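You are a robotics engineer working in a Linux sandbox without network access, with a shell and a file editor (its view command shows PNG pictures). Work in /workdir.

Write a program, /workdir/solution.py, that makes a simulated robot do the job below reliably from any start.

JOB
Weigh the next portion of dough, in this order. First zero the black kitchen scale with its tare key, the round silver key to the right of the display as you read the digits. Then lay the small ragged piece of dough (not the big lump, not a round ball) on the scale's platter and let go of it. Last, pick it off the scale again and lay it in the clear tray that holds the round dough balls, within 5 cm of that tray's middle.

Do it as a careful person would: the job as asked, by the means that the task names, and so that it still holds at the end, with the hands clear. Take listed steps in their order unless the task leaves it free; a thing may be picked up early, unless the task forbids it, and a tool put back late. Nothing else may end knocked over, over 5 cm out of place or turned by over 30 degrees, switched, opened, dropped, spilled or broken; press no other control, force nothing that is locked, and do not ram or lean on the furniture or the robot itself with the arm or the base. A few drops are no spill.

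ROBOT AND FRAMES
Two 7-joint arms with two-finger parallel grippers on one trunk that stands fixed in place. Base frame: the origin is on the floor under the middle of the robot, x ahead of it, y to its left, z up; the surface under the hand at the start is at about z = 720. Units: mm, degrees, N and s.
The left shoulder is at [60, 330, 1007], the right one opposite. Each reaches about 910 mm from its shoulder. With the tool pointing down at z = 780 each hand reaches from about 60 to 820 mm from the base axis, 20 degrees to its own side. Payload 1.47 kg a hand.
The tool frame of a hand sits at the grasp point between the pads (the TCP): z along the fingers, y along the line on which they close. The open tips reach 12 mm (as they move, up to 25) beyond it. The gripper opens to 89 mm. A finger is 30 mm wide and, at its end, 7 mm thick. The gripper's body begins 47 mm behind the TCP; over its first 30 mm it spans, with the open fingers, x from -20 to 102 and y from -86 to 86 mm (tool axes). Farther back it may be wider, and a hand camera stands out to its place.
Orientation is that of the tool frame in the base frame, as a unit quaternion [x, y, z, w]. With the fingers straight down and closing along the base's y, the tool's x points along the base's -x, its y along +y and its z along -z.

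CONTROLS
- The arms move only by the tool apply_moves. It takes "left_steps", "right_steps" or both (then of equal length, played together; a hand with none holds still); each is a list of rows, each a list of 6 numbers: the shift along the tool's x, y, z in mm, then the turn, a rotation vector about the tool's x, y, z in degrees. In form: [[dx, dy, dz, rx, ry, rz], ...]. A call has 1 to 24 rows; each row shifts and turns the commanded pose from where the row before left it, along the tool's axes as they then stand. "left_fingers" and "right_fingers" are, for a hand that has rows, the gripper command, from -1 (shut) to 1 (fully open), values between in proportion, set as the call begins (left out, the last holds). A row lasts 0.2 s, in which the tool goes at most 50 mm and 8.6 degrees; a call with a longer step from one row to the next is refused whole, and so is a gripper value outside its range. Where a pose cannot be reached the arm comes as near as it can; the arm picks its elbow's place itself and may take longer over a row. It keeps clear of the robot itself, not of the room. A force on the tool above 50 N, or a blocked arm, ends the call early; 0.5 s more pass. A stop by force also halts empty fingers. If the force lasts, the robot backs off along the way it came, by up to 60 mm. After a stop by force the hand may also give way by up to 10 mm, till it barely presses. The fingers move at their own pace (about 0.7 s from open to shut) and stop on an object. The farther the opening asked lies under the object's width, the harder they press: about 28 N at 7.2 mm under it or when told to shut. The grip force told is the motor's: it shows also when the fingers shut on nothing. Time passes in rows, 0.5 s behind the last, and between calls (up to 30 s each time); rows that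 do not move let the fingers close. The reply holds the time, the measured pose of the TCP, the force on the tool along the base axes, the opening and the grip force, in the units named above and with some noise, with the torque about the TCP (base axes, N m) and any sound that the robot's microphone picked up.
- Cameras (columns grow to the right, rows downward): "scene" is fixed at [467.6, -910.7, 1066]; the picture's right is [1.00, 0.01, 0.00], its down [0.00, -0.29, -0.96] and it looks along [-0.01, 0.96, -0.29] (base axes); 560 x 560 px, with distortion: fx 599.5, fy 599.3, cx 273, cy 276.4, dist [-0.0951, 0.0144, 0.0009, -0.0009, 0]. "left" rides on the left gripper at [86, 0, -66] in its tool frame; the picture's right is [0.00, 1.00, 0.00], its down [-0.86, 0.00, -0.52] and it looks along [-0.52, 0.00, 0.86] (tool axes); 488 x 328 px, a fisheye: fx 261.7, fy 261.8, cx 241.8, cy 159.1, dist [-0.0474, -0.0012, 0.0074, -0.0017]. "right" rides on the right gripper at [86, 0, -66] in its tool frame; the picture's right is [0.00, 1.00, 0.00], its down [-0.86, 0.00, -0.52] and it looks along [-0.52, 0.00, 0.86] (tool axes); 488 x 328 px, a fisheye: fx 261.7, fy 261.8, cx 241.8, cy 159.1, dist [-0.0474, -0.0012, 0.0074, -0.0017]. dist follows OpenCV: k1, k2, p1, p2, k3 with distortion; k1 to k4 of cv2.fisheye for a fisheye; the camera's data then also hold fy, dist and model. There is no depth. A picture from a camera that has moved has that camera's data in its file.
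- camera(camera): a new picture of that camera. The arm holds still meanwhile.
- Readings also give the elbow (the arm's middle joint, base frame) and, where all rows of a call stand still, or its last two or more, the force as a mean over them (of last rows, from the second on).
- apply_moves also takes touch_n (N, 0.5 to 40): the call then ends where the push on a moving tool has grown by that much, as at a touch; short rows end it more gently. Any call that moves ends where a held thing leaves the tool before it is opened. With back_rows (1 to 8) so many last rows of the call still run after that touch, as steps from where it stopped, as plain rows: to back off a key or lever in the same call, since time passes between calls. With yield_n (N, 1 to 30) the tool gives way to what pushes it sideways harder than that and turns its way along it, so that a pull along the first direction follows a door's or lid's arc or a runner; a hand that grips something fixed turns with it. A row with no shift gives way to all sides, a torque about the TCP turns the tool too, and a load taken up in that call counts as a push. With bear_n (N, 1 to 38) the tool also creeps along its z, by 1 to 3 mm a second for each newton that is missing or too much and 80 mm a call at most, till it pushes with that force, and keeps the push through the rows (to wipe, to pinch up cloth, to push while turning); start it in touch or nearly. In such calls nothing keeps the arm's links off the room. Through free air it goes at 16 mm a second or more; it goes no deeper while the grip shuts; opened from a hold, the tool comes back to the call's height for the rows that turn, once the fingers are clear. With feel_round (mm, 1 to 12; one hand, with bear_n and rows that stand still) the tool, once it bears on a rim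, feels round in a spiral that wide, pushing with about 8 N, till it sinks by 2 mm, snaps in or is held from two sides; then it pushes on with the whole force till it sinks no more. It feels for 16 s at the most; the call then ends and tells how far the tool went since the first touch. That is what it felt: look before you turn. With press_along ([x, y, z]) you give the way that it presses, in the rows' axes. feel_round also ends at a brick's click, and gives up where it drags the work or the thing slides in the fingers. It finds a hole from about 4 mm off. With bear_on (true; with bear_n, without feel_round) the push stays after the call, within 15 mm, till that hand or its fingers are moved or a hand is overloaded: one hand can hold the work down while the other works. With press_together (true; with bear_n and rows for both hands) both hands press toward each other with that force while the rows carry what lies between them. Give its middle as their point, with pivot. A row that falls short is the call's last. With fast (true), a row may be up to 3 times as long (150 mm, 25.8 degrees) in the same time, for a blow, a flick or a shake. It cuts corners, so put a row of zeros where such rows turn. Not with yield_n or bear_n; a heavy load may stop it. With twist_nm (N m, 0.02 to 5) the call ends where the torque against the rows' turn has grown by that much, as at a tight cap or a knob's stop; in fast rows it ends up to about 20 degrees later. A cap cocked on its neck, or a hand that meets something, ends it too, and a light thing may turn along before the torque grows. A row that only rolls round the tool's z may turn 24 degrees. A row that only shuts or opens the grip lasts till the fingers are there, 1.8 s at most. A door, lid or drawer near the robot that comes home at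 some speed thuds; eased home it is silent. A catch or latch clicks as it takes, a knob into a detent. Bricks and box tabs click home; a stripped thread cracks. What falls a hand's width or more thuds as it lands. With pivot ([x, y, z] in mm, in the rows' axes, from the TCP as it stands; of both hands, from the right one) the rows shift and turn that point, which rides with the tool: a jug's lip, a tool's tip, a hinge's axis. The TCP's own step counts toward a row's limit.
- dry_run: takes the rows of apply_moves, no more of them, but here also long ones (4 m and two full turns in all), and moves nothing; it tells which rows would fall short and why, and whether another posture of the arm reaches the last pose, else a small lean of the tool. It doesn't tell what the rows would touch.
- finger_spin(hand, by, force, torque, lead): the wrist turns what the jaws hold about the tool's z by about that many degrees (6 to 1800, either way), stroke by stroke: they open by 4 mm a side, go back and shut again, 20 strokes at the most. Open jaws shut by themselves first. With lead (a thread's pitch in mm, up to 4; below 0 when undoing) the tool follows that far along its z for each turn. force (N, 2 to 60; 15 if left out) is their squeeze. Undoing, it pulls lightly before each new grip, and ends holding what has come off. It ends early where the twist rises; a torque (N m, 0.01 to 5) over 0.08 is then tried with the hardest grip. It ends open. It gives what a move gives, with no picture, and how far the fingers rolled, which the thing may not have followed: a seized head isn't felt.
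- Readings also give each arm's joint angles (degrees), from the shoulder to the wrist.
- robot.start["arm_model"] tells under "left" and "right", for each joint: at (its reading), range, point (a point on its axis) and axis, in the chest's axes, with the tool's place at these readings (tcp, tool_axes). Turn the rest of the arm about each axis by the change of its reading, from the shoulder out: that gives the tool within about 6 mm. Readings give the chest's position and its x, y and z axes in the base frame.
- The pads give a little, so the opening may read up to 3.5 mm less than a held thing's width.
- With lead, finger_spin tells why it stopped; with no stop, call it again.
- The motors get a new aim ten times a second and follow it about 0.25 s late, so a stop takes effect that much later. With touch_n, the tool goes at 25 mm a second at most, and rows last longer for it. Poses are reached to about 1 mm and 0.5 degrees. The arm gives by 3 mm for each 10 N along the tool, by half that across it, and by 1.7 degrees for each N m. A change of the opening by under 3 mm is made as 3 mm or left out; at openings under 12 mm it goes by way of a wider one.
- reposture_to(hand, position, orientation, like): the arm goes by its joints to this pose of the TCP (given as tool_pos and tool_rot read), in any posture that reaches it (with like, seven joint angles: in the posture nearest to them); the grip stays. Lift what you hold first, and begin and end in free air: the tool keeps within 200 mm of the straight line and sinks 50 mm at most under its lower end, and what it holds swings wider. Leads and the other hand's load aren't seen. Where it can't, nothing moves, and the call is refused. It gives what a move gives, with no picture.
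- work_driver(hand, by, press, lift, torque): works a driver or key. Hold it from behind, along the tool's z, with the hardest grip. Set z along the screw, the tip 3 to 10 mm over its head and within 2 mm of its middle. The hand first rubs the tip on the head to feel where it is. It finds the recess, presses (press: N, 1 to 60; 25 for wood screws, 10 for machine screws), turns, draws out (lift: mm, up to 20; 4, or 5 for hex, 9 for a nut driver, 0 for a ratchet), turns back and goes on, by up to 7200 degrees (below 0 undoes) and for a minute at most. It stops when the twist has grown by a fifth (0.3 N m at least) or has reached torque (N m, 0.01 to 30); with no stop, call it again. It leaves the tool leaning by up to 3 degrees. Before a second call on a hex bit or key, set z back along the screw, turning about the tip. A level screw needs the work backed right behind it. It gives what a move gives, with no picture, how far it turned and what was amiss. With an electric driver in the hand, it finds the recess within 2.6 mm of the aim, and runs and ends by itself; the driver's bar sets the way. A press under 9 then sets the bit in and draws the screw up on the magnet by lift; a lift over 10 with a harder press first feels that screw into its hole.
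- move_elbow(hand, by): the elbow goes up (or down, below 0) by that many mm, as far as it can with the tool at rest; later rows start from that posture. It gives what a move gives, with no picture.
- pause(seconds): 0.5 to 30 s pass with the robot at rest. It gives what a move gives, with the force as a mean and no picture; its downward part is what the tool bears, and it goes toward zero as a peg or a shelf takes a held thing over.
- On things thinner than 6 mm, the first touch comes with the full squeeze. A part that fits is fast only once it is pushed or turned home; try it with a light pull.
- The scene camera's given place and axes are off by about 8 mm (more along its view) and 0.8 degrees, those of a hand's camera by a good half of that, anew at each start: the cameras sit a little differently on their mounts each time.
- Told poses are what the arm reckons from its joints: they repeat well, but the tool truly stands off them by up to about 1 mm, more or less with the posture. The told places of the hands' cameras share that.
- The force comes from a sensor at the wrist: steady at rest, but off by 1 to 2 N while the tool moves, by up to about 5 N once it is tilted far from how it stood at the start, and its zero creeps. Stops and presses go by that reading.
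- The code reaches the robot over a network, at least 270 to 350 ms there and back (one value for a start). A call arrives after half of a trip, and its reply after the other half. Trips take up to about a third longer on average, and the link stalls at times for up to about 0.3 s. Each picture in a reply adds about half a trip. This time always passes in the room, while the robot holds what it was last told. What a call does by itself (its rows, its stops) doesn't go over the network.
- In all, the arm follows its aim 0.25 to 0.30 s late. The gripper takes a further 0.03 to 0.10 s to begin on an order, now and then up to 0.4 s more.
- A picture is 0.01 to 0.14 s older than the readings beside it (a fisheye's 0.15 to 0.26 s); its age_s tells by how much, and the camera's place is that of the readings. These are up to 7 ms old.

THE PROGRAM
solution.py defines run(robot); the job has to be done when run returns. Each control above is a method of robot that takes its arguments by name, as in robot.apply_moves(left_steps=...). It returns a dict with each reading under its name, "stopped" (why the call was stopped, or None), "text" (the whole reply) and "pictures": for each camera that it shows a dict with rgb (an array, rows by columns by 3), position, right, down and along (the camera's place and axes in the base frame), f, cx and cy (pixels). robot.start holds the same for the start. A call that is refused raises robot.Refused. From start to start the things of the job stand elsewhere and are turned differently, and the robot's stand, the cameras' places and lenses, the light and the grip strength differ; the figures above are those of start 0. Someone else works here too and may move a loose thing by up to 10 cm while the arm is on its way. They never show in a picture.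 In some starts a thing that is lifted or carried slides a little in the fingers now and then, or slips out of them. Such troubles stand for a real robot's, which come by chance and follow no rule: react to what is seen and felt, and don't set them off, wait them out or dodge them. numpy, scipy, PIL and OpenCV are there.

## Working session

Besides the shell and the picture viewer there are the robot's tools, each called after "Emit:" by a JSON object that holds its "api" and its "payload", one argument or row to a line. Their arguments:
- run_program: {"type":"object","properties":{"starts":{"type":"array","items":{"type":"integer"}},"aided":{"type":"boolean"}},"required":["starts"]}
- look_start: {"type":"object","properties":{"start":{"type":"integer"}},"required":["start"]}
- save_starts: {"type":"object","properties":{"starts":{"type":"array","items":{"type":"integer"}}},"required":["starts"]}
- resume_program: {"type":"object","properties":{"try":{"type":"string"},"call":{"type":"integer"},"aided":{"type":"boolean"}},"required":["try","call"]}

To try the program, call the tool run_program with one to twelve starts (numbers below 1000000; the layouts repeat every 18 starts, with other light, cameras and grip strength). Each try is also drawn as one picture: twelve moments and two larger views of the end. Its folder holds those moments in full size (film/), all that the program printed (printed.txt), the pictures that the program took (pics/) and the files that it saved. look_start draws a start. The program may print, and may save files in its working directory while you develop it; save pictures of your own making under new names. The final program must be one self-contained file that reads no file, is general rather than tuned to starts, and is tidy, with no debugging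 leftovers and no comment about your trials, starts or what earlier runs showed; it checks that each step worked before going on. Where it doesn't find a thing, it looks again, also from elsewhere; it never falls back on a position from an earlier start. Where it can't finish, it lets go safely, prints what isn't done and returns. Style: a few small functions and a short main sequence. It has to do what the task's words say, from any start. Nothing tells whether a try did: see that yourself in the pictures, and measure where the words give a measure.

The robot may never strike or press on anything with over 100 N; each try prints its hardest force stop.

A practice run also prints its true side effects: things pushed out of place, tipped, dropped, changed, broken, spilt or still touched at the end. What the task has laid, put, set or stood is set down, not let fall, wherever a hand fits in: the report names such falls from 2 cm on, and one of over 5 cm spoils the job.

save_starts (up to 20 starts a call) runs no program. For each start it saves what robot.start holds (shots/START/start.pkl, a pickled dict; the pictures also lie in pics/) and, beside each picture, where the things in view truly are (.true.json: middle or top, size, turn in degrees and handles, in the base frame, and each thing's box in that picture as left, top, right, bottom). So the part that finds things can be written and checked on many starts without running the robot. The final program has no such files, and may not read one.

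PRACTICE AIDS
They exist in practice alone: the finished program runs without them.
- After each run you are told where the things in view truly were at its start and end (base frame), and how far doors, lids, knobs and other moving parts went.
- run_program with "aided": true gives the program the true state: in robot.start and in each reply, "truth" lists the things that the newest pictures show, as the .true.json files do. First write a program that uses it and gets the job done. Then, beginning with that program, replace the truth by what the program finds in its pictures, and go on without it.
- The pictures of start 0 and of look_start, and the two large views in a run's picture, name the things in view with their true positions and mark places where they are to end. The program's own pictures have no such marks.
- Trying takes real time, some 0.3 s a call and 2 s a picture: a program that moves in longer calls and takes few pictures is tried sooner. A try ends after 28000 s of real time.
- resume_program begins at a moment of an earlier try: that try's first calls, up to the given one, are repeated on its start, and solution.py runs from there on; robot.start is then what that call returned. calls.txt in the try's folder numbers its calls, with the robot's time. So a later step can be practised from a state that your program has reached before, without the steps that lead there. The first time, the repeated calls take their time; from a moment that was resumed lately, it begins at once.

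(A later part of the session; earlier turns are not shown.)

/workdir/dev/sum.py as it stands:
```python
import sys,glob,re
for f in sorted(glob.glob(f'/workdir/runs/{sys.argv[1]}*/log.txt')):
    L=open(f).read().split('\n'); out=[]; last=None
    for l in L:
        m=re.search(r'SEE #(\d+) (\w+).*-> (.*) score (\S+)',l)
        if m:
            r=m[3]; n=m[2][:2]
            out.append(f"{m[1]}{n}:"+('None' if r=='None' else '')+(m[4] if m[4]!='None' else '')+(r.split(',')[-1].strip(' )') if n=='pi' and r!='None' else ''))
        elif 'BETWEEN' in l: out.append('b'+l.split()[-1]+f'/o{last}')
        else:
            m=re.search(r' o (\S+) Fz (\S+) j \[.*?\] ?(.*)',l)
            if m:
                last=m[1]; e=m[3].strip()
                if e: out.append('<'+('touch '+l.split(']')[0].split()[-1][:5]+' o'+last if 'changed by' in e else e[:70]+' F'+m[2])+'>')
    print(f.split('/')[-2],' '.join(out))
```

```bash
cd /workdir && cat dev/final.py && python3 dev/sum.py 022 | head -150
```

```text
"""Tare the kitchen scale, weigh the torn piece of dough, then lay it in the tray of dough balls.

Lengths are in mm and angles in degrees, in the base frame unless said otherwise.
"""
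from collections import namedtuple

import cv2
import numpy as np
from scipy import ndimage
from scipy.spatial.transform import Rotation

TABLE_Z = 720.0
KEY_Z, PLATTER_Z = TABLE_Z + 22, TABLE_Z + 28
TRAY_FLOOR_Z, TRAY_RIM_Z = TABLE_Z + 3, TABLE_Z + 15

# Shapes in their own axes. The scale's first axis points up the digits, its second to their left.
SCALE_SHAPE, TRAY_SHAPE = (107, 79, 50), (181, 145, 15)  # half length, half width, corner radius
TARE_KEY, POWER_KEY, PLATTER = (-74, -47), (-74, 47), (30, 0)
BALL_PITCH, PIECE_HEIGHT = 30, 18

SHOULDER, ARM_LENGTH, HAND_LENGTH = (60, 330, 1007), 705, 272
WORK_POSTURE, WRIST_RANGE = [0, 0, 0, 110, 0, 70, -150], (-150, 60)
PARKING = (400, 430)
LOOKOUTS = [(490, 140), (620, -240), (420, 330), (420, -120), (750, -100), (400, 60), (700, 300), (560, -450)]

SURVEY_Z, VIEW_AHEAD = TABLE_Z + 320, 135  # from that height the picture's middle lies this far ahead of the TCP
CARRY_Z = TABLE_Z + 70  # just clear of the platter, so that a slip is only a short fall
HOVER_HEIGHT, GRASP_HEIGHT = 78, 27  # of the TCP over a surface
CLEARANCE, SQUEEZE = 32, 8.5  # opening over and under the piece's width as it looks
TOLERANCE = 30  # from the middle of the platter or the tray
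TRIES = 8

Place = namedtuple('Place', 'xy angle score')
Thing = namedtuple('Thing', 'xy z angle width', defaults=[0])  # z: the surface that the hand works at


class Unfinished(Exception):
    """A step of the job could not be done."""


# ---------------------------------------------------------------- geometry

def heading(angle):
    return np.array([np.cos(np.radians(angle)), np.sin(np.radians(angle))])


def bearing(vector):
    return float(np.degrees(np.arctan2(vector[1], vector[0])))


def distance(a, b):
    return float(np.hypot(a[0] - b[0], a[1] - b[1]))


def rotation(vector):
    return Rotation.from_rotvec(vector, degrees=True)


def outside(shape, u, v):
    """Signed distance from the outline of a rounded rectangle, in its own axes."""
    du, dv = np.abs(u) - shape[0] + shape[2], np.abs(v) - shape[1] + shape[2]
    return np.hypot(np.maximum(du, 0), np.maximum(dv, 0)) + np.minimum(np.maximum(du, dv), 0) - shape[2]


def square_grid(centre, half, cell):
    steps = np.arange(-(half // cell), half // cell + 1) * float(cell)
    return np.dstack(np.meshgrid(steps, steps, indexing='ij')) + centre


def tip_length(opening):
    """How far the fingertips reach beyond the TCP."""
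    return float(np.interp(opening, [0, 20, 35, 55, 70, 89], [24.7, 25.5, 25.0, 22.3, 19.0, 12.7]))


# ---------------------------------------------------------------- seeing

class View:
    """A hand camera's picture as layers that depend little on the lighting.

    light: log brightness. blue: log blue over red, high on the scale and the tray's rim.
    Both are near zero on the wood. dough: the bright pixels that are greener than the wood.
    """

    def __init__(self, picture, tool_pos, tool_rot, opening):
        self.picture, self.tool_pos, self.tool_rot, self.opening = picture, tool_pos, tool_rot, opening
        rgb = cv2.GaussianBlur(picture['rgb'].astype(np.float32), (0, 0), 1.2)
        rgb += 0.012 * np.maximum(rgb - 205, 0) ** 2  # cameras compress their highlights
        red, green, blue = np.log(rgb + 8).transpose(2, 0, 1)
        self.clear = self.clear_pixels()
        lit = self.clear & (green > np.percentile(green[self.clear], 80) - 0.6)
        self.light = green - np.median(green[lit])
        self.blue = blue - red - np.percentile((blue - red)[lit], 10)
        excess = 1.58 * green - red - 0.58 * blue
        excess += 0.03 * np.minimum(self.light, 0.5) - np.median(excess[lit])
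        self.dough = (excess > 0.042) & (self.blue < 0.28) & (self.light > -1.3)

    def pixels(self, points):
        """Columns and rows at which points in the room appear."""
        camera = self.picture
        x, y, z = ((points - camera['position']) @ camera[axis] for axis in ('right', 'down', 'along'))
        radius = np.hypot(x, y) + 1e-9
        angle = np.minimum(np.arctan2(radius, z), 1.4)
        bent = angle * np.polyval([*camera['dist'][::-1], 1], angle ** 2) / radius
        return (np.float32(camera['cx'] + camera['f'] * bent * x),
                np.float32(camera['cy'] + camera['fy'] * bent * y))

    def box_mask(self, *spans):
        """The pixels that a box in the tool's axes covers."""
        corners = np.array(np.meshgrid(*spans)).reshape(3, -1).T
        outline = np.int32(np.column_stack(self.pixels(self.tool_rot.apply(corners) + self.tool_pos)))
        mask = np.zeros(self.picture['rgb'].shape[:2], np.uint8)
        return cv2.fillConvexPoly(mask, cv2.convexHull(outline), 1) > 0

    def clear_pixels(self):
        """Pixels within the lens's circle that the hand's own fingers don't cover."""
        height, width = self.picture['rgb'].shape[:2]
        rows, columns = np.mgrid[:height, :width]
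        hidden = np.hypot(columns - self.picture['cx'], rows - self.picture['cy']) > 0.52 * width
        hidden |= rows > 0.93 * height
        tip = tip_length(self.opening)
        for side in (-1, 1):
            for thickness, depth in ((10, (tip - 45, tip)), (22, (-47, tip - 33)), (45, (-60, -35))):
                hidden |= self.box_mask((-16, 16), side * (self.opening / 2 + np.array([0, thickness])), depth)
        return ~ndimage.binary_dilation(hidden, iterations=9)

    def from_above(self, layer, grid, z):
        """The layer as it lies on the plane at height z."""
        points = np.dstack([grid, np.full(grid.shape[:2], z)])
        return cv2.remap(np.float32(layer), *self.pixels(points), cv2.INTER_LINEAR)

    def contrast(self, layer, grid, z, size):
        """The layer from above, less its mean over about size mm; zero where it is not seen."""
        seen = np.float32(self.from_above(self.clear, grid, z) > 0.99)
        flat = self.from_above(layer, grid, z) * seen
        return (flat - blur(flat, grid, size) / (blur(seen, grid, size) + 1e-4)) * seen

    def dough_between_fingers(self):
        half, tip = self.opening / 2 + 5, tip_length(self.opening)
        return self.dough[self.box_mask((-12, 8), (-half, half), (tip - 14, tip - 6))].mean() > 0.06


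def blur(layer, grid, size):
    return cv2.GaussianBlur(layer, (0, 0), size / distance(grid[0, 0], grid[0, 1]))


def best_fit(terms, grid, angles, size):
    """The place at which the patterns, functions of the thing's own axes, best match their layers."""
    offsets = square_grid((0, 0), size, distance(grid[0, 0], grid[0, 1]))
    fits = []
    for angle in angles:
        u, v = offsets @ heading(angle), offsets @ heading(angle + 90)
        score = sum(cv2.filter2D(layer, -1, np.float32(pattern(u, v)), borderType=cv2.BORDER_CONSTANT)
                    for layer, pattern in terms)
        fits.append(Place(grid[np.unravel_index(score.argmax(), score.shape)], float(angle), float(score.max())))
    return max(fits, key=lambda fit: fit.score)


def edge_pattern(gap, band):
    """Mean just inside an outline less the mean just outside it."""
    inner, outer = (np.clip(1 - np.abs(2 * gap / band + side), 0, 1) for side in (1, -1))
    return inner / inner.sum() - outer / outer.sum()


def find_on_scale(view, near, offset, z):
    """A point of the scale, which is a dark rounded slab with two bright round keys at one end."""
    def outline(u, v):
        return edge_pattern(outside(SCALE_SHAPE, u, v), 14)

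    def keys(u, v):
        return edge_pattern(np.minimum(*(np.hypot(u - a, v - b) for a, b in (TARE_KEY, POWER_KEY))) - 9, 7)

    def fit(grid, angles):
        dark = view.contrast(np.clip(4 * view.blue - view.light / 2, 0.5, 1.5), grid, KEY_Z, 15)
        light = np.tanh(view.contrast(view.light, grid, KEY_Z, 5) / 0.15)
        return best_fit([(dark, outline), (0.3 * light, keys)], grid, angles, 135)

    rough = fit(square_grid(near, 400, 3), range(0, 360, 4))
    xy, angle, score = fit(square_grid(rough.xy, 140, 1), rough.angle + np.arange(-4, 4.1))
    if score < (0.55 if view.tool_pos[2] > SURVEY_Z - 100 else 0.4):  # close up, the fingers hide part of it
        return None
    return Thing(xy + offset[0] * heading(angle) + offset[1] * heading(angle + 90), z, angle)


def find_balls(view, grid):
    """A map that is 1 at the middle of each small round bulge of dough that has others beside it."""
    cell, z = distance(grid[0, 0], grid[0, 1]), TRAY_FLOOR_Z + BALL_PITCH / 2
    dough = view.from_above(view.dough, grid, z)
    lump = ndimage.binary_dilation(blur(dough, grid, 45) > 0.7, iterations=int(120 / cell))
    bulge = blur(view.contrast(view.light, grid, z, 9), grid, 5)
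    peaks = (bulge > 0.02) & (bulge == ndimage.maximum_filter(bulge, int(0.8 * BALL_PITCH / cell)))
    peaks &= (blur(dough, grid, 8) > 0.4) & ~lump
    gaps = np.linalg.norm(grid[peaks][:, None] - grid[peaks], axis=2)
    balls = np.zeros(peaks.shape, np.float32)
    balls[peaks] = (np.abs(gaps - BALL_PITCH) < 7).sum(1) >= 2
    return balls


def find_tray(view, near):
    """The middle of a bluish rectangular rim that has rows of dough balls along one of its short sides."""
    def outline(u, v):
        return edge_pattern(outside(TRAY_SHAPE, u, v), 14)

    def ends(u, v):
        return (outside(TRAY_SHAPE, u, v) < -5) * np.where(np.abs(u) > TRAY_SHAPE[0] - 3 * BALL_PITCH, 1, 0.3)

    grid = square_grid(near, 450, 3)
    rim, balls = view.contrast(np.clip(view.blue, 0, 0.35), grid, TRAY_RIM_Z, 15), find_balls(view, grid)
    if balls.sum() < 5:
        return None
    tray = best_fit([(rim, outline), (0.1 * balls / balls.sum(), ends)], grid, range(0, 180, 2), 240)
    return Thing(tray.xy, TRAY_FLOOR_Z, tray.angle) if tray.score > 0.145 else None


def best_grasp(points, obstacles):
    """Yaw and width of the narrowest pinch that leaves room for the fingers; points about the piece's middle."""
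    grasps = []
    for yaw in range(0, 180, 5):
        along, across = heading(yaw), heading(yaw + 90)
        width = np.ptp(points[np.abs(points @ along) < 15] @ across)
        blocked = (np.abs(obstacles @ along) < 20) & (np.abs(obstacles @ across) < (width + CLEARANCE) / 2 + 14)
        grasps.append((4 * np.std(points @ across) + 0.3 * blocked.sum(), yaw, width))
    return min(grasps)[1:]


def find_piece(view, near):
    """The small lone blob of dough nearest to where it is expected, on the table, the tray or the platter."""
    cell, pieces = 1.25, []
    grid = square_grid(near, 350, cell)
    for ground, blues in ((TABLE_Z, (-1, 0.15)), (TRAY_FLOOR_Z, (0.15, 0.35)), (PLATTER_Z, (0.35, 1))):
        dough, blue, clear = (view.from_above(layer, grid, ground + PIECE_HEIGHT / 2)
                              for layer in (view.dough, view.blue, view.clear))
        dough = blur(dough, grid, 1.5) > 0.5
        labels, _ = ndimage.label(ndimage.binary_fill_holes(dough))
        areas = np.bincount(labels.ravel()) * cell ** 2
        for label in np.flatnonzero((areas > 400) & (areas < 2700)):
            gap = cv2.distanceTransform(np.uint8(labels != label), cv2.DIST_L2, 3) * cell
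            points, ring = grid[gap == 0], (gap > 4) & (gap < 12)
            xy, around = points.mean(0), np.median(blue[ring])
            lone = clear[gap < 3].min() > 0.5 and dough[ring].mean() < 0.15
            if lone and blues[0] <= around < blues[1] and np.linalg.norm(points - xy, axis=1).max() < 48:
                obstacles = grid[(gap > 4) & (gap < 60) & (dough | (blue > around + 0.15)) & (clear > 0.5)]
                pieces.append(Thing(xy, ground, *best_grasp(points - xy, obstacles - xy)))
    return min(pieces, key=lambda piece: distance(piece.xy, near), default=None)


FINDERS = {
    'tare key': lambda view, near: find_on_scale(view, near, TARE_KEY, KEY_Z),
    'platter': lambda view, near: find_on_scale(view, near, PLATTER, PLATTER_Z),
    'tray': find_tray,
    'piece': find_piece,
}


# ---------------------------------------------------------------- moving

class Hand:
    """One arm, worked with the fingers pointing down. Its yaw is the way that its camera faces."""

    def __init__(self, robot, side):
        self.robot, self.side, self.sign = robot, side, 1 if side == 'left' else -1
        self.shoulder, self.parking = (np.array([x, self.sign * y]) for x, y in (SHOULDER[:2], PARKING))
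        self.note(robot.start)

    def note(self, reply):
        self.pos = np.array(reply[f'{self.side}_tool_pos'])
        self.rot = Rotation.from_quat(reply[f'{self.side}_tool_rot'])
        self.xy, self.yaw = self.pos[:2], bearing(self.rot.apply([-1, 0, 0]))
        self.opening, self.wrist = reply[f'{self.side}_opening'], reply[f'{self.side}_joint angles'][6]
        self.stopped, self.heard = reply.get('stopped') or '', reply.get('heard') or ''

    def orientation(self, xy, z, yaw):
        """Fingers down, leaning outward where the arm would not reach otherwise."""
        reach = np.sqrt(ARM_LENGTH ** 2 - (z + HAND_LENGTH - SHOULDER[2]) ** 2)
        lean = np.clip(np.degrees((distance(xy, self.shoulder) - reach) / HAND_LENGTH), 0, 25)
        axis = heading(bearing(xy - self.shoulder) - 90)
        return rotation([*lean * axis, 0]) * rotation([0, 0, yaw]) * rotation([0, 180, 0])

    def turn_for(self, xy, yaw, symmetry=360):
        """The turn that brings the hand at xy as near to that yaw as the wrist allows."""
        turns = np.arange(-360, 361)
        swing = bearing(xy - self.shoulder) - bearing(self.xy - self.shoulder)
        wrist = self.wrist + self.sign * (turns - swing)
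        turns = turns[(wrist > WRIST_RANGE[0]) & (wrist < WRIST_RANGE[1])]
        miss = np.abs((self.yaw + turns - yaw + symmetry / 2) % symmetry - symmetry / 2)
        return turns[np.argmin(miss + 0.05 * np.abs(turns))]

    def rows(self, xy, z, turn, step):
        """Steps in the tool's own axes that lead straight there."""
        shift, roll = np.array([*xy, z]) - self.pos, np.array([0, 0, -turn])
        tilt = (self.orientation(xy, z, self.yaw + turn) * (self.rot * rotation(roll)).inv()).as_rotvec(degrees=True)
        count = int(max(np.linalg.norm(shift) / step, (abs(turn) + np.linalg.norm(tilt)) / 8)) + 1
        shares = np.linspace(0, 1, count + 1)[:, None]
        poses = rotation(shares * tilt) * self.rot * rotation(shares * roll)
        into_tool = poses[:-1].inv()
        return np.hstack([into_tool.apply(shift / count), (into_tool * poses[1:]).as_rotvec(degrees=True)]).tolist()

    def send(self, rows, opening=None, **options):
        if opening is not None:
            options[f'{self.side}_fingers'] = float(np.clip(opening / 44.5 - 1, -1, 1))
        self.note(self.robot.apply_moves(**{f'{self.side}_steps': rows}, **options))

    def go(self, xy, z, turn=0, step=40, **options):
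        rows = self.rows(xy, z, turn, step)
        for first in range(0, len(rows), 24):
            self.send(rows[first:first + 24], **options)
            if self.stopped:
                break

    def grip(self, opening):
        self.send([[0.0] * 6], opening)

    def look(self):
        return View(self.robot.camera(camera=self.side)['pictures'][self.side], self.pos, self.rot, self.opening)

    def look_down_at(self, xy):
        turn = self.turn_for(xy, bearing(xy - self.shoulder))
        self.go(xy - VIEW_AHEAD * heading(self.yaw + turn), SURVEY_Z, turn, opening=89)
        return self.look()

    def park(self):
        if distance(self.xy, self.parking) > 30:
            self.go(self.parking, SURVEY_Z, self.turn_for(self.parking, self.yaw))

    def get_ready(self):
        """Park in a posture that leaves the arm its full reach."""
        self.go(self.xy, SURVEY_Z)
        orientation = self.orientation(self.parking, SURVEY_Z, self.sign * 55).as_quat().tolist()
        try:
            self.note(self.robot.reposture_to(hand=self.side, position=[*map(float, self.parking), SURVEY_Z],
                                              orientation=orientation, like=WORK_POSTURE))
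        except self.robot.Refused:
            self.park()

    def set_down(self, z):
        """Lower what is held until it rests; a touch well above the height z is felt for once more."""
        for _ in range(2):
            self.go(self.xy, TABLE_Z + 20, step=3, touch_n=2)
            if self.pos[2] < z + GRASP_HEIGHT + 10 or 'force' not in self.stopped:
                break

    def let_go(self):
        self.grip(self.opening + 30)
        self.go(self.xy, PLATTER_Z + HOVER_HEIGHT, step=15)


class Workplace:
    """Both hands, and where each thing was last seen."""

    def __init__(self, robot):
        self.hands, self.last_seen = [Hand(robot, 'left'), Hand(robot, 'right')], {}

    def hand_for(self, *points):
        """The hand that best reaches all the points; the other gets out of its way."""
        hand, other = sorted(self.hands, key=lambda hand: max(distance(hand.shoulder, xy) for xy in points))
        other.park()
        return hand

    def locate(self, name):
        """See a thing from right above it, first where it last was, then from other lookouts."""
        for spot in ([self.last_seen[name]] if name in self.last_seen else []) + list(np.array(LOOKOUTS)):
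            for _ in range(3):
                thing = FINDERS[name](self.hand_for(spot).look_down_at(spot), spot)
                if not thing or min(distance(hand.shoulder, thing.xy) for hand in self.hands) > 870:
                    break
                if distance(thing.xy, spot) < 40:
                    self.last_seen[name] = thing.xy
                    return thing
                spot = thing.xy
        raise Unfinished(f'the {name} was not found')


# ---------------------------------------------------------------- the job

def close_in(hand, name, thing, opening, symmetry):
    """Hover over a thing and see it from close by; None if it is no longer there."""
    hand.go(thing.xy, thing.z + HOVER_HEIGHT, hand.turn_for(thing.xy, thing.angle, symmetry), opening=opening)
    thing = FINDERS[name](hand.look(), thing.xy)
    return thing if thing and distance(thing.xy, hand.xy) < 35 else None


def press(hand, key, depth):
    """Press a key with the shut fingertips, the arm's give making the force; tells whether it clicked."""
    level = key.z + tip_length(0)
    hand.go(key.xy, level + 9)
    hand.go(key.xy, level - depth, step=2, touch_n=20)
    clicked = 'click' in hand.heard
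    hand.go(key.xy, key.z + HOVER_HEIGHT)
    return clicked


def tare(place):
    for attempt in range(TRIES):
        key = place.locate('tare key')
        hand = place.hand_for(key.xy)
        key = close_in(hand, 'tare key', key, opening=0, symmetry=360)
        if key and press(hand, key, depth=5.5 + attempt):
            return
    raise Unfinished('the tare key did not click')


def pick(hand, piece, again):
    """Pinch the piece lightly and lift it; tells whether it came up.

    When it is tried again it may lie anywhere, so the fingers feel for the ground and pinch a little tighter.
    """
    piece = close_in(hand, 'piece', piece, opening=piece.width + CLEARANCE, symmetry=180)
    if not piece:
        return False
    hand.go(piece.xy, piece.z + 55, hand.turn_for(piece.xy, piece.angle, 180), opening=piece.width + CLEARANCE)
    hand.go(piece.xy, TABLE_Z + 15 if again else piece.z + GRASP_HEIGHT, step=3, touch_n=3)
    if hand.stopped:
        hand.go(hand.xy, hand.pos[2] + GRASP_HEIGHT - tip_length(hand.opening))
    if not hand.look().dough_between_fingers():
        return False
    hand.grip(max(piece.width - SQUEEZE - 2 * again, 13))
    hand.go(hand.xy, CARRY_Z, step=10)
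    return not hand.stopped and hand.look().dough_between_fingers()


def carry(hand, name, goal):
    """Bring the piece over the goal, following it if it has been moved; tells whether the piece is still held."""
    for _ in range(2):
        hand.go(goal.xy, CARRY_Z, hand.turn_for(goal.xy, hand.yaw), step=20)
        view = hand.look()
        if hand.stopped or not view.dough_between_fingers():
            return False
        seen = FINDERS[name](view, goal.xy)
        if not (seen and 20 < distance(seen.xy, goal.xy) < 130 and heading(seen.angle) @ heading(goal.angle) > 0.8):
            break
        goal = seen
    return True


def transfer(place, name):
    """Lay the piece in the middle of the platter or the tray, anew until it is seen lying there."""
    for attempt in range(TRIES + 1):
        piece, goal = place.locate('piece'), place.locate(name)
        if distance(piece.xy, goal.xy) < TOLERANCE:
            return
        if attempt < TRIES:
            hand = place.hand_for(piece.xy, goal.xy)
            if pick(hand, piece, again=attempt > 0) and carry(hand, name, goal):
                hand.set_down(goal.z)
            hand.let_go()
            place.last_seen['piece'] = hand.xy
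    raise Unfinished(f'the piece did not get to the middle of the {name}')


def withdraw(place):
    """Set down whatever a hand may still hold and get the hands clear."""
    for hand in place.hands:
        if hand.pos[2] < PLATTER_Z + HOVER_HEIGHT - 10:
            if hand.look().dough_between_fingers():
                hand.set_down(TABLE_Z)
            hand.let_go()


def run(robot):
    place = Workplace(robot)
    to_do = ['tare the scale', 'lay the piece on the platter', 'lay the piece in the tray']
    try:
        for hand in place.hands:
            hand.get_ready()
        tare(place)
        to_do.pop(0)
        transfer(place, 'platter')
        to_do.pop(0)
        transfer(place, 'tray')
        print('Done: the scale was tared, and the piece was weighed and lies in the tray.')
    except (Unfinished, robot.Refused) as reason:
        print(f'Not done: {"; ".join(to_do)} ({reason}).')
        withdraw(place)
022_start215 0ta:0.985 1ta:0.765 2ta:0.668 <click F5.4> 3pi:35.9 4pi:36.4 5pl:0.965 6pi:29.9 b0.31/o62.2 b0.58/o19.2 b0.57/o19.2 9pl:0.588 <touch 771.7 o19.2> 10pi:31.1 11pl:0.932 12pi:31.2 13tr:None 14tr:0.196 15tr:0.231 16pi:25.3 b0.32/o57.0 b0.61/o17.0 b0.51/o17.0 19tr:None0.116 <touch 749.5 o17.0> 20pi:25.7 21tr:0.231
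022_start238 0ta:0.9 1ta:0.808 2ta:0.674 <click F6.3> 3pi:36.3 4pi:36.0 5pl:0.981 6pl:0.92 7pi:28.7 b0.26/o60.9 b0.52/o18.5 b0.52/o18.5 10pl:0.484 <touch 773.1 o18.5> 11pi:28.5 12pl:0.91 13pi:30.1 14tr:None0.131 15tr:0.195 16tr:0.219 17pi:23.5 b0.28/o54.9 b0.59/o15.0 b0.49/o15.0 20tr:None0.117 <touch 749.9 o15.0> 21pi:23.6 22tr:0.221
022_start244 0ta:0.962 1ta:0.804 2ta:0.713 <click F8.2> 3pi:36.0 4pi:34.4 5pl:1.015 6pl:0.943 7pi:29.9 b0.3/o61.5 b0.56/o19.1 b0.52/o19.1 10pl:0.59 <touch 772.7 o19.1> 11pi:29.4 12pl:0.949 13pi:31.8 14tr:None 15tr:0.197 16tr:0.195 17pi:24.9 b0.31/o56.8 b0.57/o14.8 b0.43/o14.8 20tr:None0.126 <touch 750.1 o14.8> 21pi:23.5 22tr:0.205
022_start26 0ta:0.982 1ta:0.866 2ta:0.638 <click F9.7> 3pi:37.0 4pi:38.0 5pl:1.026 6pl:0.954 7pi:31.7 b0.34/o63.6 b0.66/o20.7 b0.66/o20.7 10pl:0.613 <touch 773.1 o21.3> 11pi:31.6 12pl:0.962 13pi:33.5 14tr:0.171 15tr:0.198 16pi:23.1 b0.27/o54.7 b0.53/o13.1 b0.49/o13.1 19tr:None <touch 750.3 o13.1> 20pi:23.3 21tr:0.203
022_start35 0ta:0.985 1ta:0.787 2ta:0.674 <click F7.1> 3pi:36.3 4pi:35.0 5pl:0.965 6pi:29.5 b0.29/o61.6 b0.53/o19.6 b0.52/o19.6 9pl:0.593 <touch 772.9 o19.6> 10pi:29.3 11pl:0.928 12pi:31.3 13tr:None 14tr:0.194 15tr:0.235 16pi:24.5 b0.28/o56.9 b0.52/o14.8 b0.45/o14.8 19tr:None0.119 <touch 750.5 o14.8> 20pi:22.3 21tr:0.245
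022_start46 0ta:0.888 1ta:0.791 2ta:0.687 <click F6.8> 3pi:36.1 4pi:36.0 5pl:0.959 6pl:0.909 7pi:29.3 b0.29/o61.6 b0.58/o20.4 b0.59/o20.4 10pl:0.45 <touch 772.8 o20.4> 11pi:31.9 12pl:0.914 13pi:33.5 14tr:None 15tr:0.208 16tr:0.214 17pi:26.6 b0.32/o58.8 b0.62/o18.4 b0.45/o18.4 20tr:None0.133 <touch 748.9 o18.4> 21pi:25.6 22tr:0.215
022_start50 0ta:0.859 1ta:0.689 2ta:0.603 <click F7.6> 3pi:34.4 4pi:33.0 5pl:0.825 6pi:27.6 b0.25/o59.5 b0.49/o17.7 b0.46/o17.2 9pl:0.441 <touch 772.8 o17.7> 10pi:29.8 11pl:0.804 12pi:29.6 13tr:None0.143 14tr:0.186 15tr:0.208 16pi:25.5 b0.31/o56.7 b0.65/o17.2 b0.61/o17.2 19tr:None <touch 748.5 o17.2> 20pi:25.7 21tr:0.208
022_start77 0ta:0.789 1ta:0.738 2ta:0.638 <click F7.1> 3pi:35.9 4pi:33.8 5pl:0.71 6pi:27.9 b0.27/o60.0 b0.49/o17.5 b0.5/o17.5 9pl:0.48 <touch 772.5 o18.0> 10pi:27.9 11pl:0.885 12pi:29.1 13tr:None 14tr:0.15 15tr:0.159 16pi:25.7 b0.35/o58.0 b0.76/o17.2 b0.73/o17.2 19tr:None <touch 749.5 o17.2> 20pi:26.1 21tr:0.157
```

```bash
cd /workdir && cp dev/final.py solution.py && cat dev/shim.py && ls && ls dev
```

```text
# ---- development logging ----
import pickle as _pk
_LOG, _DATA, _T = [], [], [0]
def _log(*a): _LOG.append(f'{_T[0]:6.1f} ' + ' '.join(str(x) for x in a))
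_note = Hand.note
def _note2(self, reply):
    _note(self, reply); _T[0] = reply['time_s']
    extra = [l[:110] for l in reply.get('text', '').split('\n') if 'reach' in l]
    _log(self.side[0], self.pos, f'yaw {self.yaw:.0f} o {self.opening} Fz', reply[self.side + '_contact_force'][2], 'j', [round(a) for a in reply[self.side + '_joint angles']], self.heard, self.stopped[:90], *extra)
Hand.note = _note2
_look = Hand.look
def _look2(self):
    v = _look(self); p = dict(v.picture); p['png'] = cv2.imencode('.png', p.pop('rgb'))[1]
    _DATA.append(dict(tag='', side=self.side, pic=p, pos=self.pos, quat=self.rot.as_quat(), opening=self.opening, truth={}, t=_T[0]))
    return v
Hand.look = _look2
_bf = best_fit; _S = [None]
def best_fit(*a):
    r = _bf(*a); _S[0] = round(r.score, 3); return r
def _wrap(name, f):
    def g(view, near):
        _S[0] = None; t = f(view, near); _DATA[-1].update(tag=name, near=near, found=tuple(t) if t else None)
        _log(f'  SEE #{len(_DATA)-1} {name} near', np.round(near), '->', t and (np.round(t.xy), t.z, round(t.angle), round(float(t.width), 1)), 'score', _S[0])
        return t
    return g
for _n in FINDERS: FINDERS[_n] = _wrap(_n, FINDERS[_n])
_dbf = View.dough_between_fingers
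def _dbf2(self):
    half, tip = self.opening / 2 + 5, tip_length(self.opening)
    _log(f'  BETWEEN #{len(_DATA)-1}', round(float(self.dough[self.box_mask((-12, 8), (-half, half), (tip - 14, tip - 6))].mean()), 2))
    return _dbf(self)
View.dough_between_fingers = _dbf2
_run = run
def run(robot):
    try: _run(robot)
    finally:
        open('log.txt', 'w').write('\n'.join(_LOG) + '\n'); _pk.dump(_DATA, open('data2.pkl', 'wb'))
dev
pics
runs
shots
solution.py
start0
tab.py
aided.py
alld.py
base.py
d2.py
data.py
ev1.py
ev2.py
ev3.py
exp.py
feat.py
final.py
geo.py
layouts.pkl
mkdrop.py
mont.py
shim.py
stats.py
sum.py
v1.py
v2.py
v3.py
vision.py
```

Emit:
{"api": "run_program", "payload": {
  "starts": [306,1009,2018,3009,4018,5009,6018,7009,8018]
}}

```text
start 306: the program ran to its end; ended at 107 s after 60 calls; force stops 0; side effects: none; picture: runs/023_start306/film.png
truly, at the start (base frame, mm): tare key middle [377.0, 103.0, 741.0], slid to -0.0 (shut 0.0, open 2.0); torn dough piece middle [449.0, 322.0, 727.0]; scale platter top [480.0, 150.0, 748.0], turned -90.0 degrees; free part of the ball tray top [520.0, -226.0, 723.0], turned 79.0 degrees; ball tray middle [554.0, -233.0, 728.0], turned 79.0 degrees; power key middle [377.0, 197.0, 741.0], slid to -0.0 (shut 0.0, open 2.0); kitchen scale middle [450.0, 150.0, 734.0], turned -90.0 degrees; dough lump middle [746.0, 405.0, 746.0]; dough tray middle [753.0, 374.0, 728.0], turned 88.0 degrees; dough ball middle [689.0, -168.0, 735.0]; dough ball middle [694.0, -138.0, 735.0]; dough ball middle [685.0, -197.0, 735.0]; dough ball middle [680.0, -227.0, 735.0]; dough ball middle [675.0, -256.0, 735.0]; dough ball middle [670.0, -286.0, 735.0]; dough ball middle [723.0, -176.0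, 735.0]
truly, at the end (base frame, mm): tare key middle [378.0, 103.0, 741.0], slid to -0.0 (shut 0.0, open 2.0); torn dough piece middle [551.0, -236.0, 733.0]; scale platter top [481.0, 150.0, 748.0], turned -90.0 degrees; free part of the ball tray top [520.0, -226.0, 723.0], turned 79.0 degrees; ball tray middle [554.0, -233.0, 728.0], turned 79.0 degrees; power key middle [377.0, 197.0, 741.0], slid to -0.0 (shut 0.0, open 2.0); dough ball middle [680.0, -227.0, 735.0]; dough ball middle [685.0, -197.0, 735.0]; dough ball middle [675.0, -256.0, 735.0]; dough ball middle [689.0, -168.0, 735.0]; dough ball middle [670.0, -286.0, 735.0]; dough ball middle [694.0, -138.0, 735.0]; dough ball middle [664.0, -315.0, 735.0]; kitchen scale middle [451.0, 150.0, 734.0], turned -90.0 degrees; dough ball middle [658.0, -345.0, 735.0]; dough ball middle [711.0, -234.0, 734.0]
truly, parts that move: tare key slides from 0 (shut) to 2 (open) mm: -0 at the start, -0 to 1.5 on the way, -0 at the end; power key slides from 0 (shut) to 2 (open) mm: -0 at the start, -0 to -0 on the way, -0 at the end
Done: the scale was tared, and the piece was weighed and lies in the tray.

start 1009: the program ran to its end; ended at 108 s after 64 calls; force stops 0; side effects: none; picture: runs/023_start1009/film.png
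truly, at the start (base frame, mm): tare key middle [377.0, 53.0, 741.0], slid to -0.0 (shut 0.0, open 2.0); torn dough piece middle [449.0, 272.0, 727.0]; scale platter top [480.0, 100.0, 748.0], turned -90.0 degrees; free part of the ball tray top [758.0, -199.0, 723.0], turned 8.0 degrees; kitchen scale middle [450.0, 100.0, 734.0], turned -90.0 degrees; power key middle [377.0, 147.0, 741.0], slid to -0.0 (shut 0.0, open 2.0); dough ball middle [661.0, -372.0, 735.0]; dough lump middle [746.0, 355.0, 746.0]; dough ball middle [690.0, -369.0, 735.0]; dough tray middle [753.0, 324.0, 728.0], turned 88.0 degrees; dough ball middle [663.0, -403.0, 735.0]; ball tray middle [762.0, -234.0, 728.0], turned 8.0 degrees; dough ball middle [720.0, -365.0, 735.0]; dough ball middle [693.0, -399.0, 735.0]; dough ball middle [749.0, -361.0, 735.0]; dough ball middle [723.0, -395.0, 735.0]
truly, at the end (base frame, mm): tare key middle [377.0, 53.0, 741.0], slid to -0.0 (shut 0.0, open 2.0); torn dough piece middle [761.0, -241.0, 731.0]; scale platter top [481.0, 100.0, 748.0], turned -90.0 degrees; free part of the ball tray top [758.0, -199.0, 723.0], turned 8.0 degrees; ball tray middle [762.0, -234.0, 728.0], turned 8.0 degrees; dough ball middle [661.0, -372.0, 735.0]; dough ball middle [690.0, -369.0, 735.0]; dough ball middle [720.0, -365.0, 735.0]; dough ball middle [749.0, -361.0, 735.0]; dough ball middle [663.0, -403.0, 735.0]; dough ball middle [693.0, -399.0, 735.0]; dough ball middle [779.0, -356.0, 735.0]; dough ball middle [723.0, -395.0, 735.0]; dough ball middle [752.0, -391.0, 735.0]; dough ball middle [808.0, -351.0, 735.0]; dough ball middle [782.0, -387.0, 735.0]
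truly, parts that move: tare key slides from 0 (shut) to 2 (open) mm: -0 at the start, -0 to 1.5 on the way, -0 at the end; power key slides from 0 (shut) to 2 (open) mm: -0 at the start, -0 to -0 on the way, -0 at the end
Done: the scale was tared, and the piece was weighed and lies in the tray.

start 2018: the program ran to its end; ended at 103 s after 62 calls; force stops 0; side effects: none; picture: runs/023_start2018/film.png
truly, at the start (base frame, mm): tare key middle [377.0, 53.0, 741.0], slid to -0.0 (shut 0.0, open 2.0); torn dough piece middle [449.0, 272.0, 727.0]; scale platter top [480.0, 100.0, 748.0], turned -90.0 degrees; free part of the ball tray top [747.0, -41.0, 723.0], turned -3.0 degrees; dough ball middle [620.0, -194.0, 735.0]; dough ball middle [617.0, -224.0, 735.0]; dough ball middle [650.0, -195.0, 735.0]; dough ball middle [648.0, -226.0, 735.0]; dough ball middle [680.0, -197.0, 735.0]; dough ball middle [677.0, -228.0, 735.0]; dough ball middle [710.0, -198.0, 735.0]; dough ball middle [707.0, -229.0, 735.0]; dough ball middle [740.0, -199.0, 735.0]; dough ball middle [737.0, -230.0, 735.0]; ball tray middle [745.0, -76.0, 728.0], turned -3.0 degrees; dough ball middle [769.0, -200.0, 735.0]
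truly, at the end (base frame, mm): tare key middle [378.0, 53.0, 741.0], slid to -0.0 (shut 0.0, open 2.0); torn dough piece middle [752.0, -79.0, 732.0]; scale platter top [481.0, 100.0, 748.0], turned -90.0 degrees; free part of the ball tray top [747.0, -41.0, 723.0], turned -3.0 degrees; dough ball middle [620.0, -194.0, 735.0]; dough ball middle [650.0, -195.0, 735.0]; dough ball middle [680.0, -197.0, 735.0]; dough ball middle [617.0, -224.0, 735.0]; ball tray middle [745.0, -76.0, 728.0], turned -3.0 degrees; dough ball middle [648.0, -226.0, 735.0]; dough ball middle [710.0, -198.0, 735.0]; dough ball middle [677.0, -228.0, 735.0]; dough ball middle [740.0, -199.0, 735.0]; dough ball middle [707.0, -229.0, 735.0]; dough ball middle [737.0, -230.0, 735.0]; dough ball middle [769.0, -200.0, 735.0]
truly, parts that move: tare key slides from 0 (shut) to 2 (open) mm: -0 at the start, -0 to 1.5 on the way, -0 at the end; power key slides from 0 (shut) to 2 (open) mm: -0 at the start, -0 to -0 on the way, -0 at the end
Done: the scale was tared, and the piece was weighed and lies in the tray.

start 3009: the program ran to its end; ended at 112 s after 64 calls; force stops 0; side effects: none; picture: runs/023_start3009/film.png
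truly, at the start (base frame, mm): tare key middle [377.0, 53.0, 741.0], slid to -0.0 (shut 0.0, open 2.0); torn dough piece middle [449.0, 272.0, 727.0]; scale platter top [480.0, 100.0, 748.0], turned -90.0 degrees; free part of the ball tray top [641.0, -256.0, 723.0], turned 75.0 degrees; power key middle [377.0, 147.0, 741.0], slid to -0.0 (shut 0.0, open 2.0); kitchen scale middle [450.0, 100.0, 734.0], turned -90.0 degrees; ball tray middle [675.0, -265.0, 728.0], turned 75.0 degrees; dough lump middle [746.0, 355.0, 746.0]; dough tray middle [753.0, 324.0, 728.0], turned 88.0 degrees; dough ball middle [820.0, -178.0, 735.0]; dough ball middle [814.0, -208.0, 735.0]; dough ball middle [808.0, -237.0, 735.0]; dough ball middle [801.0, -267.0, 735.0]; dough ball middle [795.0, -295.0, 735.0]; dough ball middle [788.0, -325.0, 735.0]; dough ball middle [847.0, -218.0, 735.0]
truly, at the end (base frame, mm): tare key middle [377.0, 53.0, 741.0], slid to -0.0 (shut 0.0, open 2.0); torn dough piece middle [674.0, -269.0, 733.0]; scale platter top [480.0, 100.0, 748.0], turned -90.0 degrees; free part of the ball tray top [641.0, -256.0, 723.0], turned 75.0 degrees; ball tray middle [675.0, -265.0, 728.0], turned 75.0 degrees; dough ball middle [801.0, -267.0, 735.0]; dough ball middle [795.0, -295.0, 735.0]; dough ball middle [808.0, -237.0, 735.0]; dough ball middle [788.0, -325.0, 735.0]; dough ball middle [814.0, -208.0, 735.0]; dough ball middle [780.0, -353.0, 735.0]; dough ball middle [820.0, -178.0, 735.0]; dough ball middle [772.0, -383.0, 735.0]; power key middle [377.0, 147.0, 741.0], slid to -0.0 (shut 0.0, open 2.0); dough ball middle [831.0, -275.0, 734.0]; dough ball middle [824.0, -305.0, 735.0]
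truly, parts that move: tare key slides from 0 (shut) to 2 (open) mm: -0 at the start, -0 to 1.5 on the way, -0 at the end; power key slides from 0 (shut) to 2 (open) mm: -0 at the start, -0 to -0 on the way, -0 at the end
Done: the scale was tared, and the piece was weighed and lies in the tray.

start 4018: the program ran to its end; ended at 116 s after 64 calls; force stops 0; side effects: none; picture: runs/023_start4018/film.png
truly, at the start (base frame, mm): tare key middle [377.0, 53.0, 741.0], slid to -0.0 (shut 0.0, open 2.0); torn dough piece middle [449.0, 272.0, 727.0]; scale platter top [480.0, 100.0, 748.0], turned -90.0 degrees; free part of the ball tray top [697.0, -312.0, 723.0], turned 128.0 degrees; dough ball middle [745.0, -123.0, 735.0]; ball tray middle [725.0, -291.0, 728.0], turned 128.0 degrees; dough ball middle [764.0, -146.0, 735.0]; power key middle [377.0, 147.0, 741.0], slid to -0.0 (shut 0.0, open 2.0); dough ball middle [784.0, -168.0, 735.0]; kitchen scale middle [450.0, 100.0, 734.0], turned -90.0 degrees; dough ball middle [773.0, -103.0, 735.0]; dough ball middle [792.0, -126.0, 735.0]; dough ball middle [804.0, -192.0, 735.0]; dough ball middle [811.0, -150.0, 734.0]; dough ball middle [822.0, -215.0, 735.0]; dough ball middle [829.0, -173.0, 734.0]
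truly, at the end (base frame, mm): tare key middle [377.0, 53.0, 741.0], slid to -0.0 (shut 0.0, open 2.0); torn dough piece middle [725.0, -293.0, 733.0]; scale platter top [481.0, 100.0, 748.0], turned -90.0 degrees; free part of the ball tray top [697.0, -312.0, 723.0], turned 128.0 degrees; ball tray middle [725.0, -291.0, 728.0], turned 128.0 degrees; dough ball middle [745.0, -123.0, 735.0]; dough ball middle [764.0, -146.0, 735.0]; dough ball middle [784.0, -168.0, 735.0]; dough ball middle [804.0, -192.0, 735.0]; dough ball middle [773.0, -103.0, 735.0]; dough ball middle [822.0, -215.0, 735.0]; dough ball middle [792.0, -126.0, 735.0]; dough ball middle [811.0, -150.0, 734.0]; dough ball middle [829.0, -173.0, 734.0]; dough ball middle [841.0, -238.0, 735.0]; dough ball middle [848.0, -197.0, 735.0]
truly, parts that move: tare key slides from 0 (shut) to 2 (open) mm: -0 at the start, -0 to 1.5 on the way, -0 at the end; power key slides from 0 (shut) to 2 (open) mm: -0 at the start, -0 to -0 on the way, -0 at the end
Done: the scale was tared, and the piece was weighed and lies in the tray.

start 5009: the program ran to its end; ended at 109 s after 64 calls; force stops 0; side effects: none; picture: runs/023_start5009/film.png
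truly, at the start (base frame, mm): tare key middle [427.0, 103.0, 741.0], slid to -0.0 (shut 0.0, open 2.0); torn dough piece middle [499.0, 322.0, 727.0]; scale platter top [531.0, 150.0, 748.0], turned -90.0 degrees; free part of the ball tray top [739.0, -236.0, 723.0], turned 78.0 degrees; power key middle [427.0, 197.0, 741.0], slid to -0.0 (shut 0.0, open 2.0); kitchen scale middle [501.0, 150.0, 734.0], turned -90.0 degrees; ball tray middle [773.0, -243.0, 728.0], turned 78.0 degrees; dough lump middle [796.0, 405.0, 746.0]; dough tray middle [803.0, 374.0, 728.0], turned 88.0 degrees
truly, at the end (base frame, mm): tare key middle [428.0, 103.0, 741.0], slid to -0.0 (shut 0.0, open 2.0); torn dough piece middle [777.0, -244.0, 733.0]; scale platter top [531.0, 150.0, 748.0], turned -90.0 degrees; free part of the ball tray top [739.0, -236.0, 723.0], turned 78.0 degrees; ball tray middle [773.0, -243.0, 728.0], turned 78.0 degrees; power key middle [428.0, 197.0, 741.0], slid to -0.0 (shut 0.0, open 2.0); dough ball middle [899.0, -239.0, 735.0]; dough ball middle [894.0, -268.0, 735.0]; dough ball middle [905.0, -209.0, 735.0]; dough ball middle [908.0, -179.0, 735.0]; dough ball middle [888.0, -297.0, 735.0]; dough ball middle [882.0, -326.0, 735.0]; dough ball middle [913.0, -149.0, 735.0]; dough ball middle [876.0, -356.0, 735.0]; dough ball middle [930.0, -246.0, 734.0]; dough ball middle [924.0, -275.0, 735.0]
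truly, parts that move: tare key slides from 0 (shut) to 2 (open) mm: -0 at the start, -0 to 1.5 on the way, -0 at the end; power key slides from 0 (shut) to 2 (open) mm: -0 at the start, -0 to -0 on the way, -0 at the end
Done: the scale was tared, and the piece was weighed and lies in the tray.

start 6018: the program ran to its end; ended at 114 s after 60 calls; force stops 0; side effects: none; picture: runs/023_start6018/film.png
truly, at the start (base frame, mm): tare key middle [377.0, 103.0, 741.0], slid to -0.0 (shut 0.0, open 2.0); torn dough piece middle [449.0, 322.0, 727.0]; scale platter top [481.0, 150.0, 748.0], turned -90.0 degrees; free part of the ball tray top [602.0, -150.0, 723.0], turned -87.0 degrees; power key middle [377.0, 197.0, 741.0], slid to -0.0 (shut 0.0, open 2.0); dough ball middle [440.0, -100.0, 735.0]; dough ball middle [442.0, -130.0, 735.0]; dough ball middle [438.0, -70.0, 735.0]; dough ball middle [409.0, -100.0, 735.0]; dough ball middle [411.0, -130.0, 735.0]; dough ball middle [408.0, -71.0, 735.0]; dough ball middle [444.0, -160.0, 735.0]; dough ball middle [436.0, -40.0, 735.0]; dough ball middle [413.0, -160.0, 735.0]; dough ball middle [406.0, -41.0, 735.0]; dough ball middle [446.0, -189.0, 735.0]
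truly, at the end (base frame, mm): tare key middle [377.0, 103.0, 741.0], slid to -0.0 (shut 0.0, open 2.0); torn dough piece middle [564.0, -150.0, 732.0]; scale platter top [481.0, 150.0, 748.0], turned -90.0 degrees; free part of the ball tray top [602.0, -150.0, 723.0], turned -87.0 degrees; dough ball middle [440.0, -100.0, 735.0]; dough ball middle [442.0, -130.0, 735.0]; dough ball middle [409.0, -100.0, 735.0]; dough ball middle [411.0, -130.0, 735.0]; dough ball middle [438.0, -70.0, 735.0]; dough ball middle [408.0, -71.0, 735.0]; dough ball middle [444.0, -160.0, 735.0]; dough ball middle [413.0, -160.0, 735.0]; dough ball middle [436.0, -40.0, 735.0]; dough ball middle [406.0, -41.0, 735.0]; dough ball middle [446.0, -189.0, 735.0]; dough ball middle [415.0, -190.0, 734.0]
truly, parts that move: tare key slides from 0 (shut) to 2 (open) mm: -0 at the start, -0 to 1.5 on the way, -0 at the end; power key slides from 0 (shut) to 2 (open) mm: -0 at the start, -0 to -0 on the way, -0 at the end
Done: the scale was tared, and the piece was weighed and lies in the tray.

start 7009: the program ran to its end; ended at 109 s after 64 calls; force stops 0; side effects: none; picture: runs/023_start7009/film.png
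truly, at the start (base frame, mm): tare key middle [377.0, 53.0, 741.0], slid to -0.0 (shut 0.0, open 2.0); torn dough piece middle [449.0, 272.0, 727.0]; scale platter top [480.0, 100.0, 748.0], turned -90.0 degrees; free part of the ball tray top [638.0, -216.0, 723.0], turned 73.0 degrees; power key middle [377.0, 147.0, 741.0], slid to -0.0 (shut 0.0, open 2.0); kitchen scale middle [450.0, 100.0, 734.0], turned -90.0 degrees; ball tray middle [671.0, -227.0, 728.0], turned 73.0 degrees
truly, at the end (base frame, mm): tare key middle [378.0, 53.0, 741.0], slid to -0.0 (shut 0.0, open 2.0); torn dough piece middle [670.0, -231.0, 732.0]; scale platter top [481.0, 100.0, 748.0], turned -90.0 degrees; free part of the ball tray top [638.0, -216.0, 723.0], turned 73.0 degrees; ball tray middle [671.0, -227.0, 728.0], turned 73.0 degrees; dough ball middle [789.0, -262.0, 735.0]; dough ball middle [797.0, -234.0, 735.0]; dough ball middle [781.0, -291.0, 735.0]; dough ball middle [805.0, -204.0, 735.0]; dough ball middle [773.0, -319.0, 735.0]; dough ball middle [812.0, -175.0, 735.0]; power key middle [378.0, 147.0, 741.0], slid to -0.0 (shut 0.0, open 2.0); dough ball middle [764.0, -348.0, 735.0]; dough ball middle [819.0, -146.0, 735.0]; dough ball middle [755.0, -377.0, 735.0]; dough ball middle [819.0, -272.0, 735.0]
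truly, parts that move: tare key slides from 0 (shut) to 2 (open) mm: -0 at the start, -0 to 1.5 on the way, -0 at the end; power key slides from 0 (shut) to 2 (open) mm: -0 at the start, -0 to -0 on the way, -0 at the end
Done: the scale was tared, and the piece was weighed and lies in the tray.

start 8018: the program ran to its end; ended at 106 s after 62 calls; force stops 0; side effects: none; picture: runs/023_start8018/film.png
truly, at the start (base frame, mm): tare key middle [377.0, 53.0, 741.0], slid to -0.0 (shut 0.0, open 2.0); torn dough piece middle [449.0, 272.0, 727.0]; scale platter top [480.0, 100.0, 748.0], turned -90.0 degrees; free part of the ball tray top [640.0, -302.0, 723.0], turned -153.0 degrees; kitchen scale middle [450.0, 100.0, 734.0], turned -90.0 degrees; power key middle [377.0, 147.0, 741.0], slid to -0.0 (shut 0.0, open 2.0); dough ball middle [449.0, -187.0, 735.0]; dough ball middle [476.0, -173.0, 735.0]; dough ball middle [463.0, -219.0, 735.0]; dough ball middle [502.0, -159.0, 734.0]; dough ball middle [490.0, -204.0, 735.0]; dough ball middle [516.0, -189.0, 735.0]; dough ball middle [529.0, -146.0, 734.0]; dough ball middle [542.0, -175.0, 735.0]; dough ball middle [555.0, -132.0, 735.0]; dough ball middle [568.0, -161.0, 735.0]
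truly, at the end (base frame, mm): tare key middle [378.0, 53.0, 741.0], slid to -0.0 (shut 0.0, open 2.0); torn dough piece middle [624.0, -276.0, 732.0]; scale platter top [481.0, 100.0, 748.0], turned -90.0 degrees; free part of the ball tray top [640.0, -302.0, 723.0], turned -153.0 degrees; dough ball middle [490.0, -204.0, 735.0]; dough ball middle [516.0, -189.0, 735.0]; dough ball middle [463.0, -219.0, 735.0]; dough ball middle [476.0, -173.0, 735.0]; dough ball middle [542.0, -175.0, 735.0]; dough ball middle [502.0, -159.0, 734.0]; dough ball middle [449.0, -187.0, 735.0]; dough ball middle [529.0, -146.0, 734.0]; dough ball middle [568.0, -161.0, 735.0]; dough ball middle [555.0, -132.0, 735.0]; dough ball middle [595.0, -147.0, 735.0]; dough ball middle [582.0, -118.0, 735.0]
truly, parts that move: tare key slides from 0 (shut) to 2 (open) mm: -0 at the start, -0 to 1.5 on the way, -0 at the end; power key slides from 0 (shut) to 2 (open) mm: -0 at the start, -0 to -0 on the way, -0 at the end
Done: the scale was tared, and the piece was weighed and lies in the tray.
```

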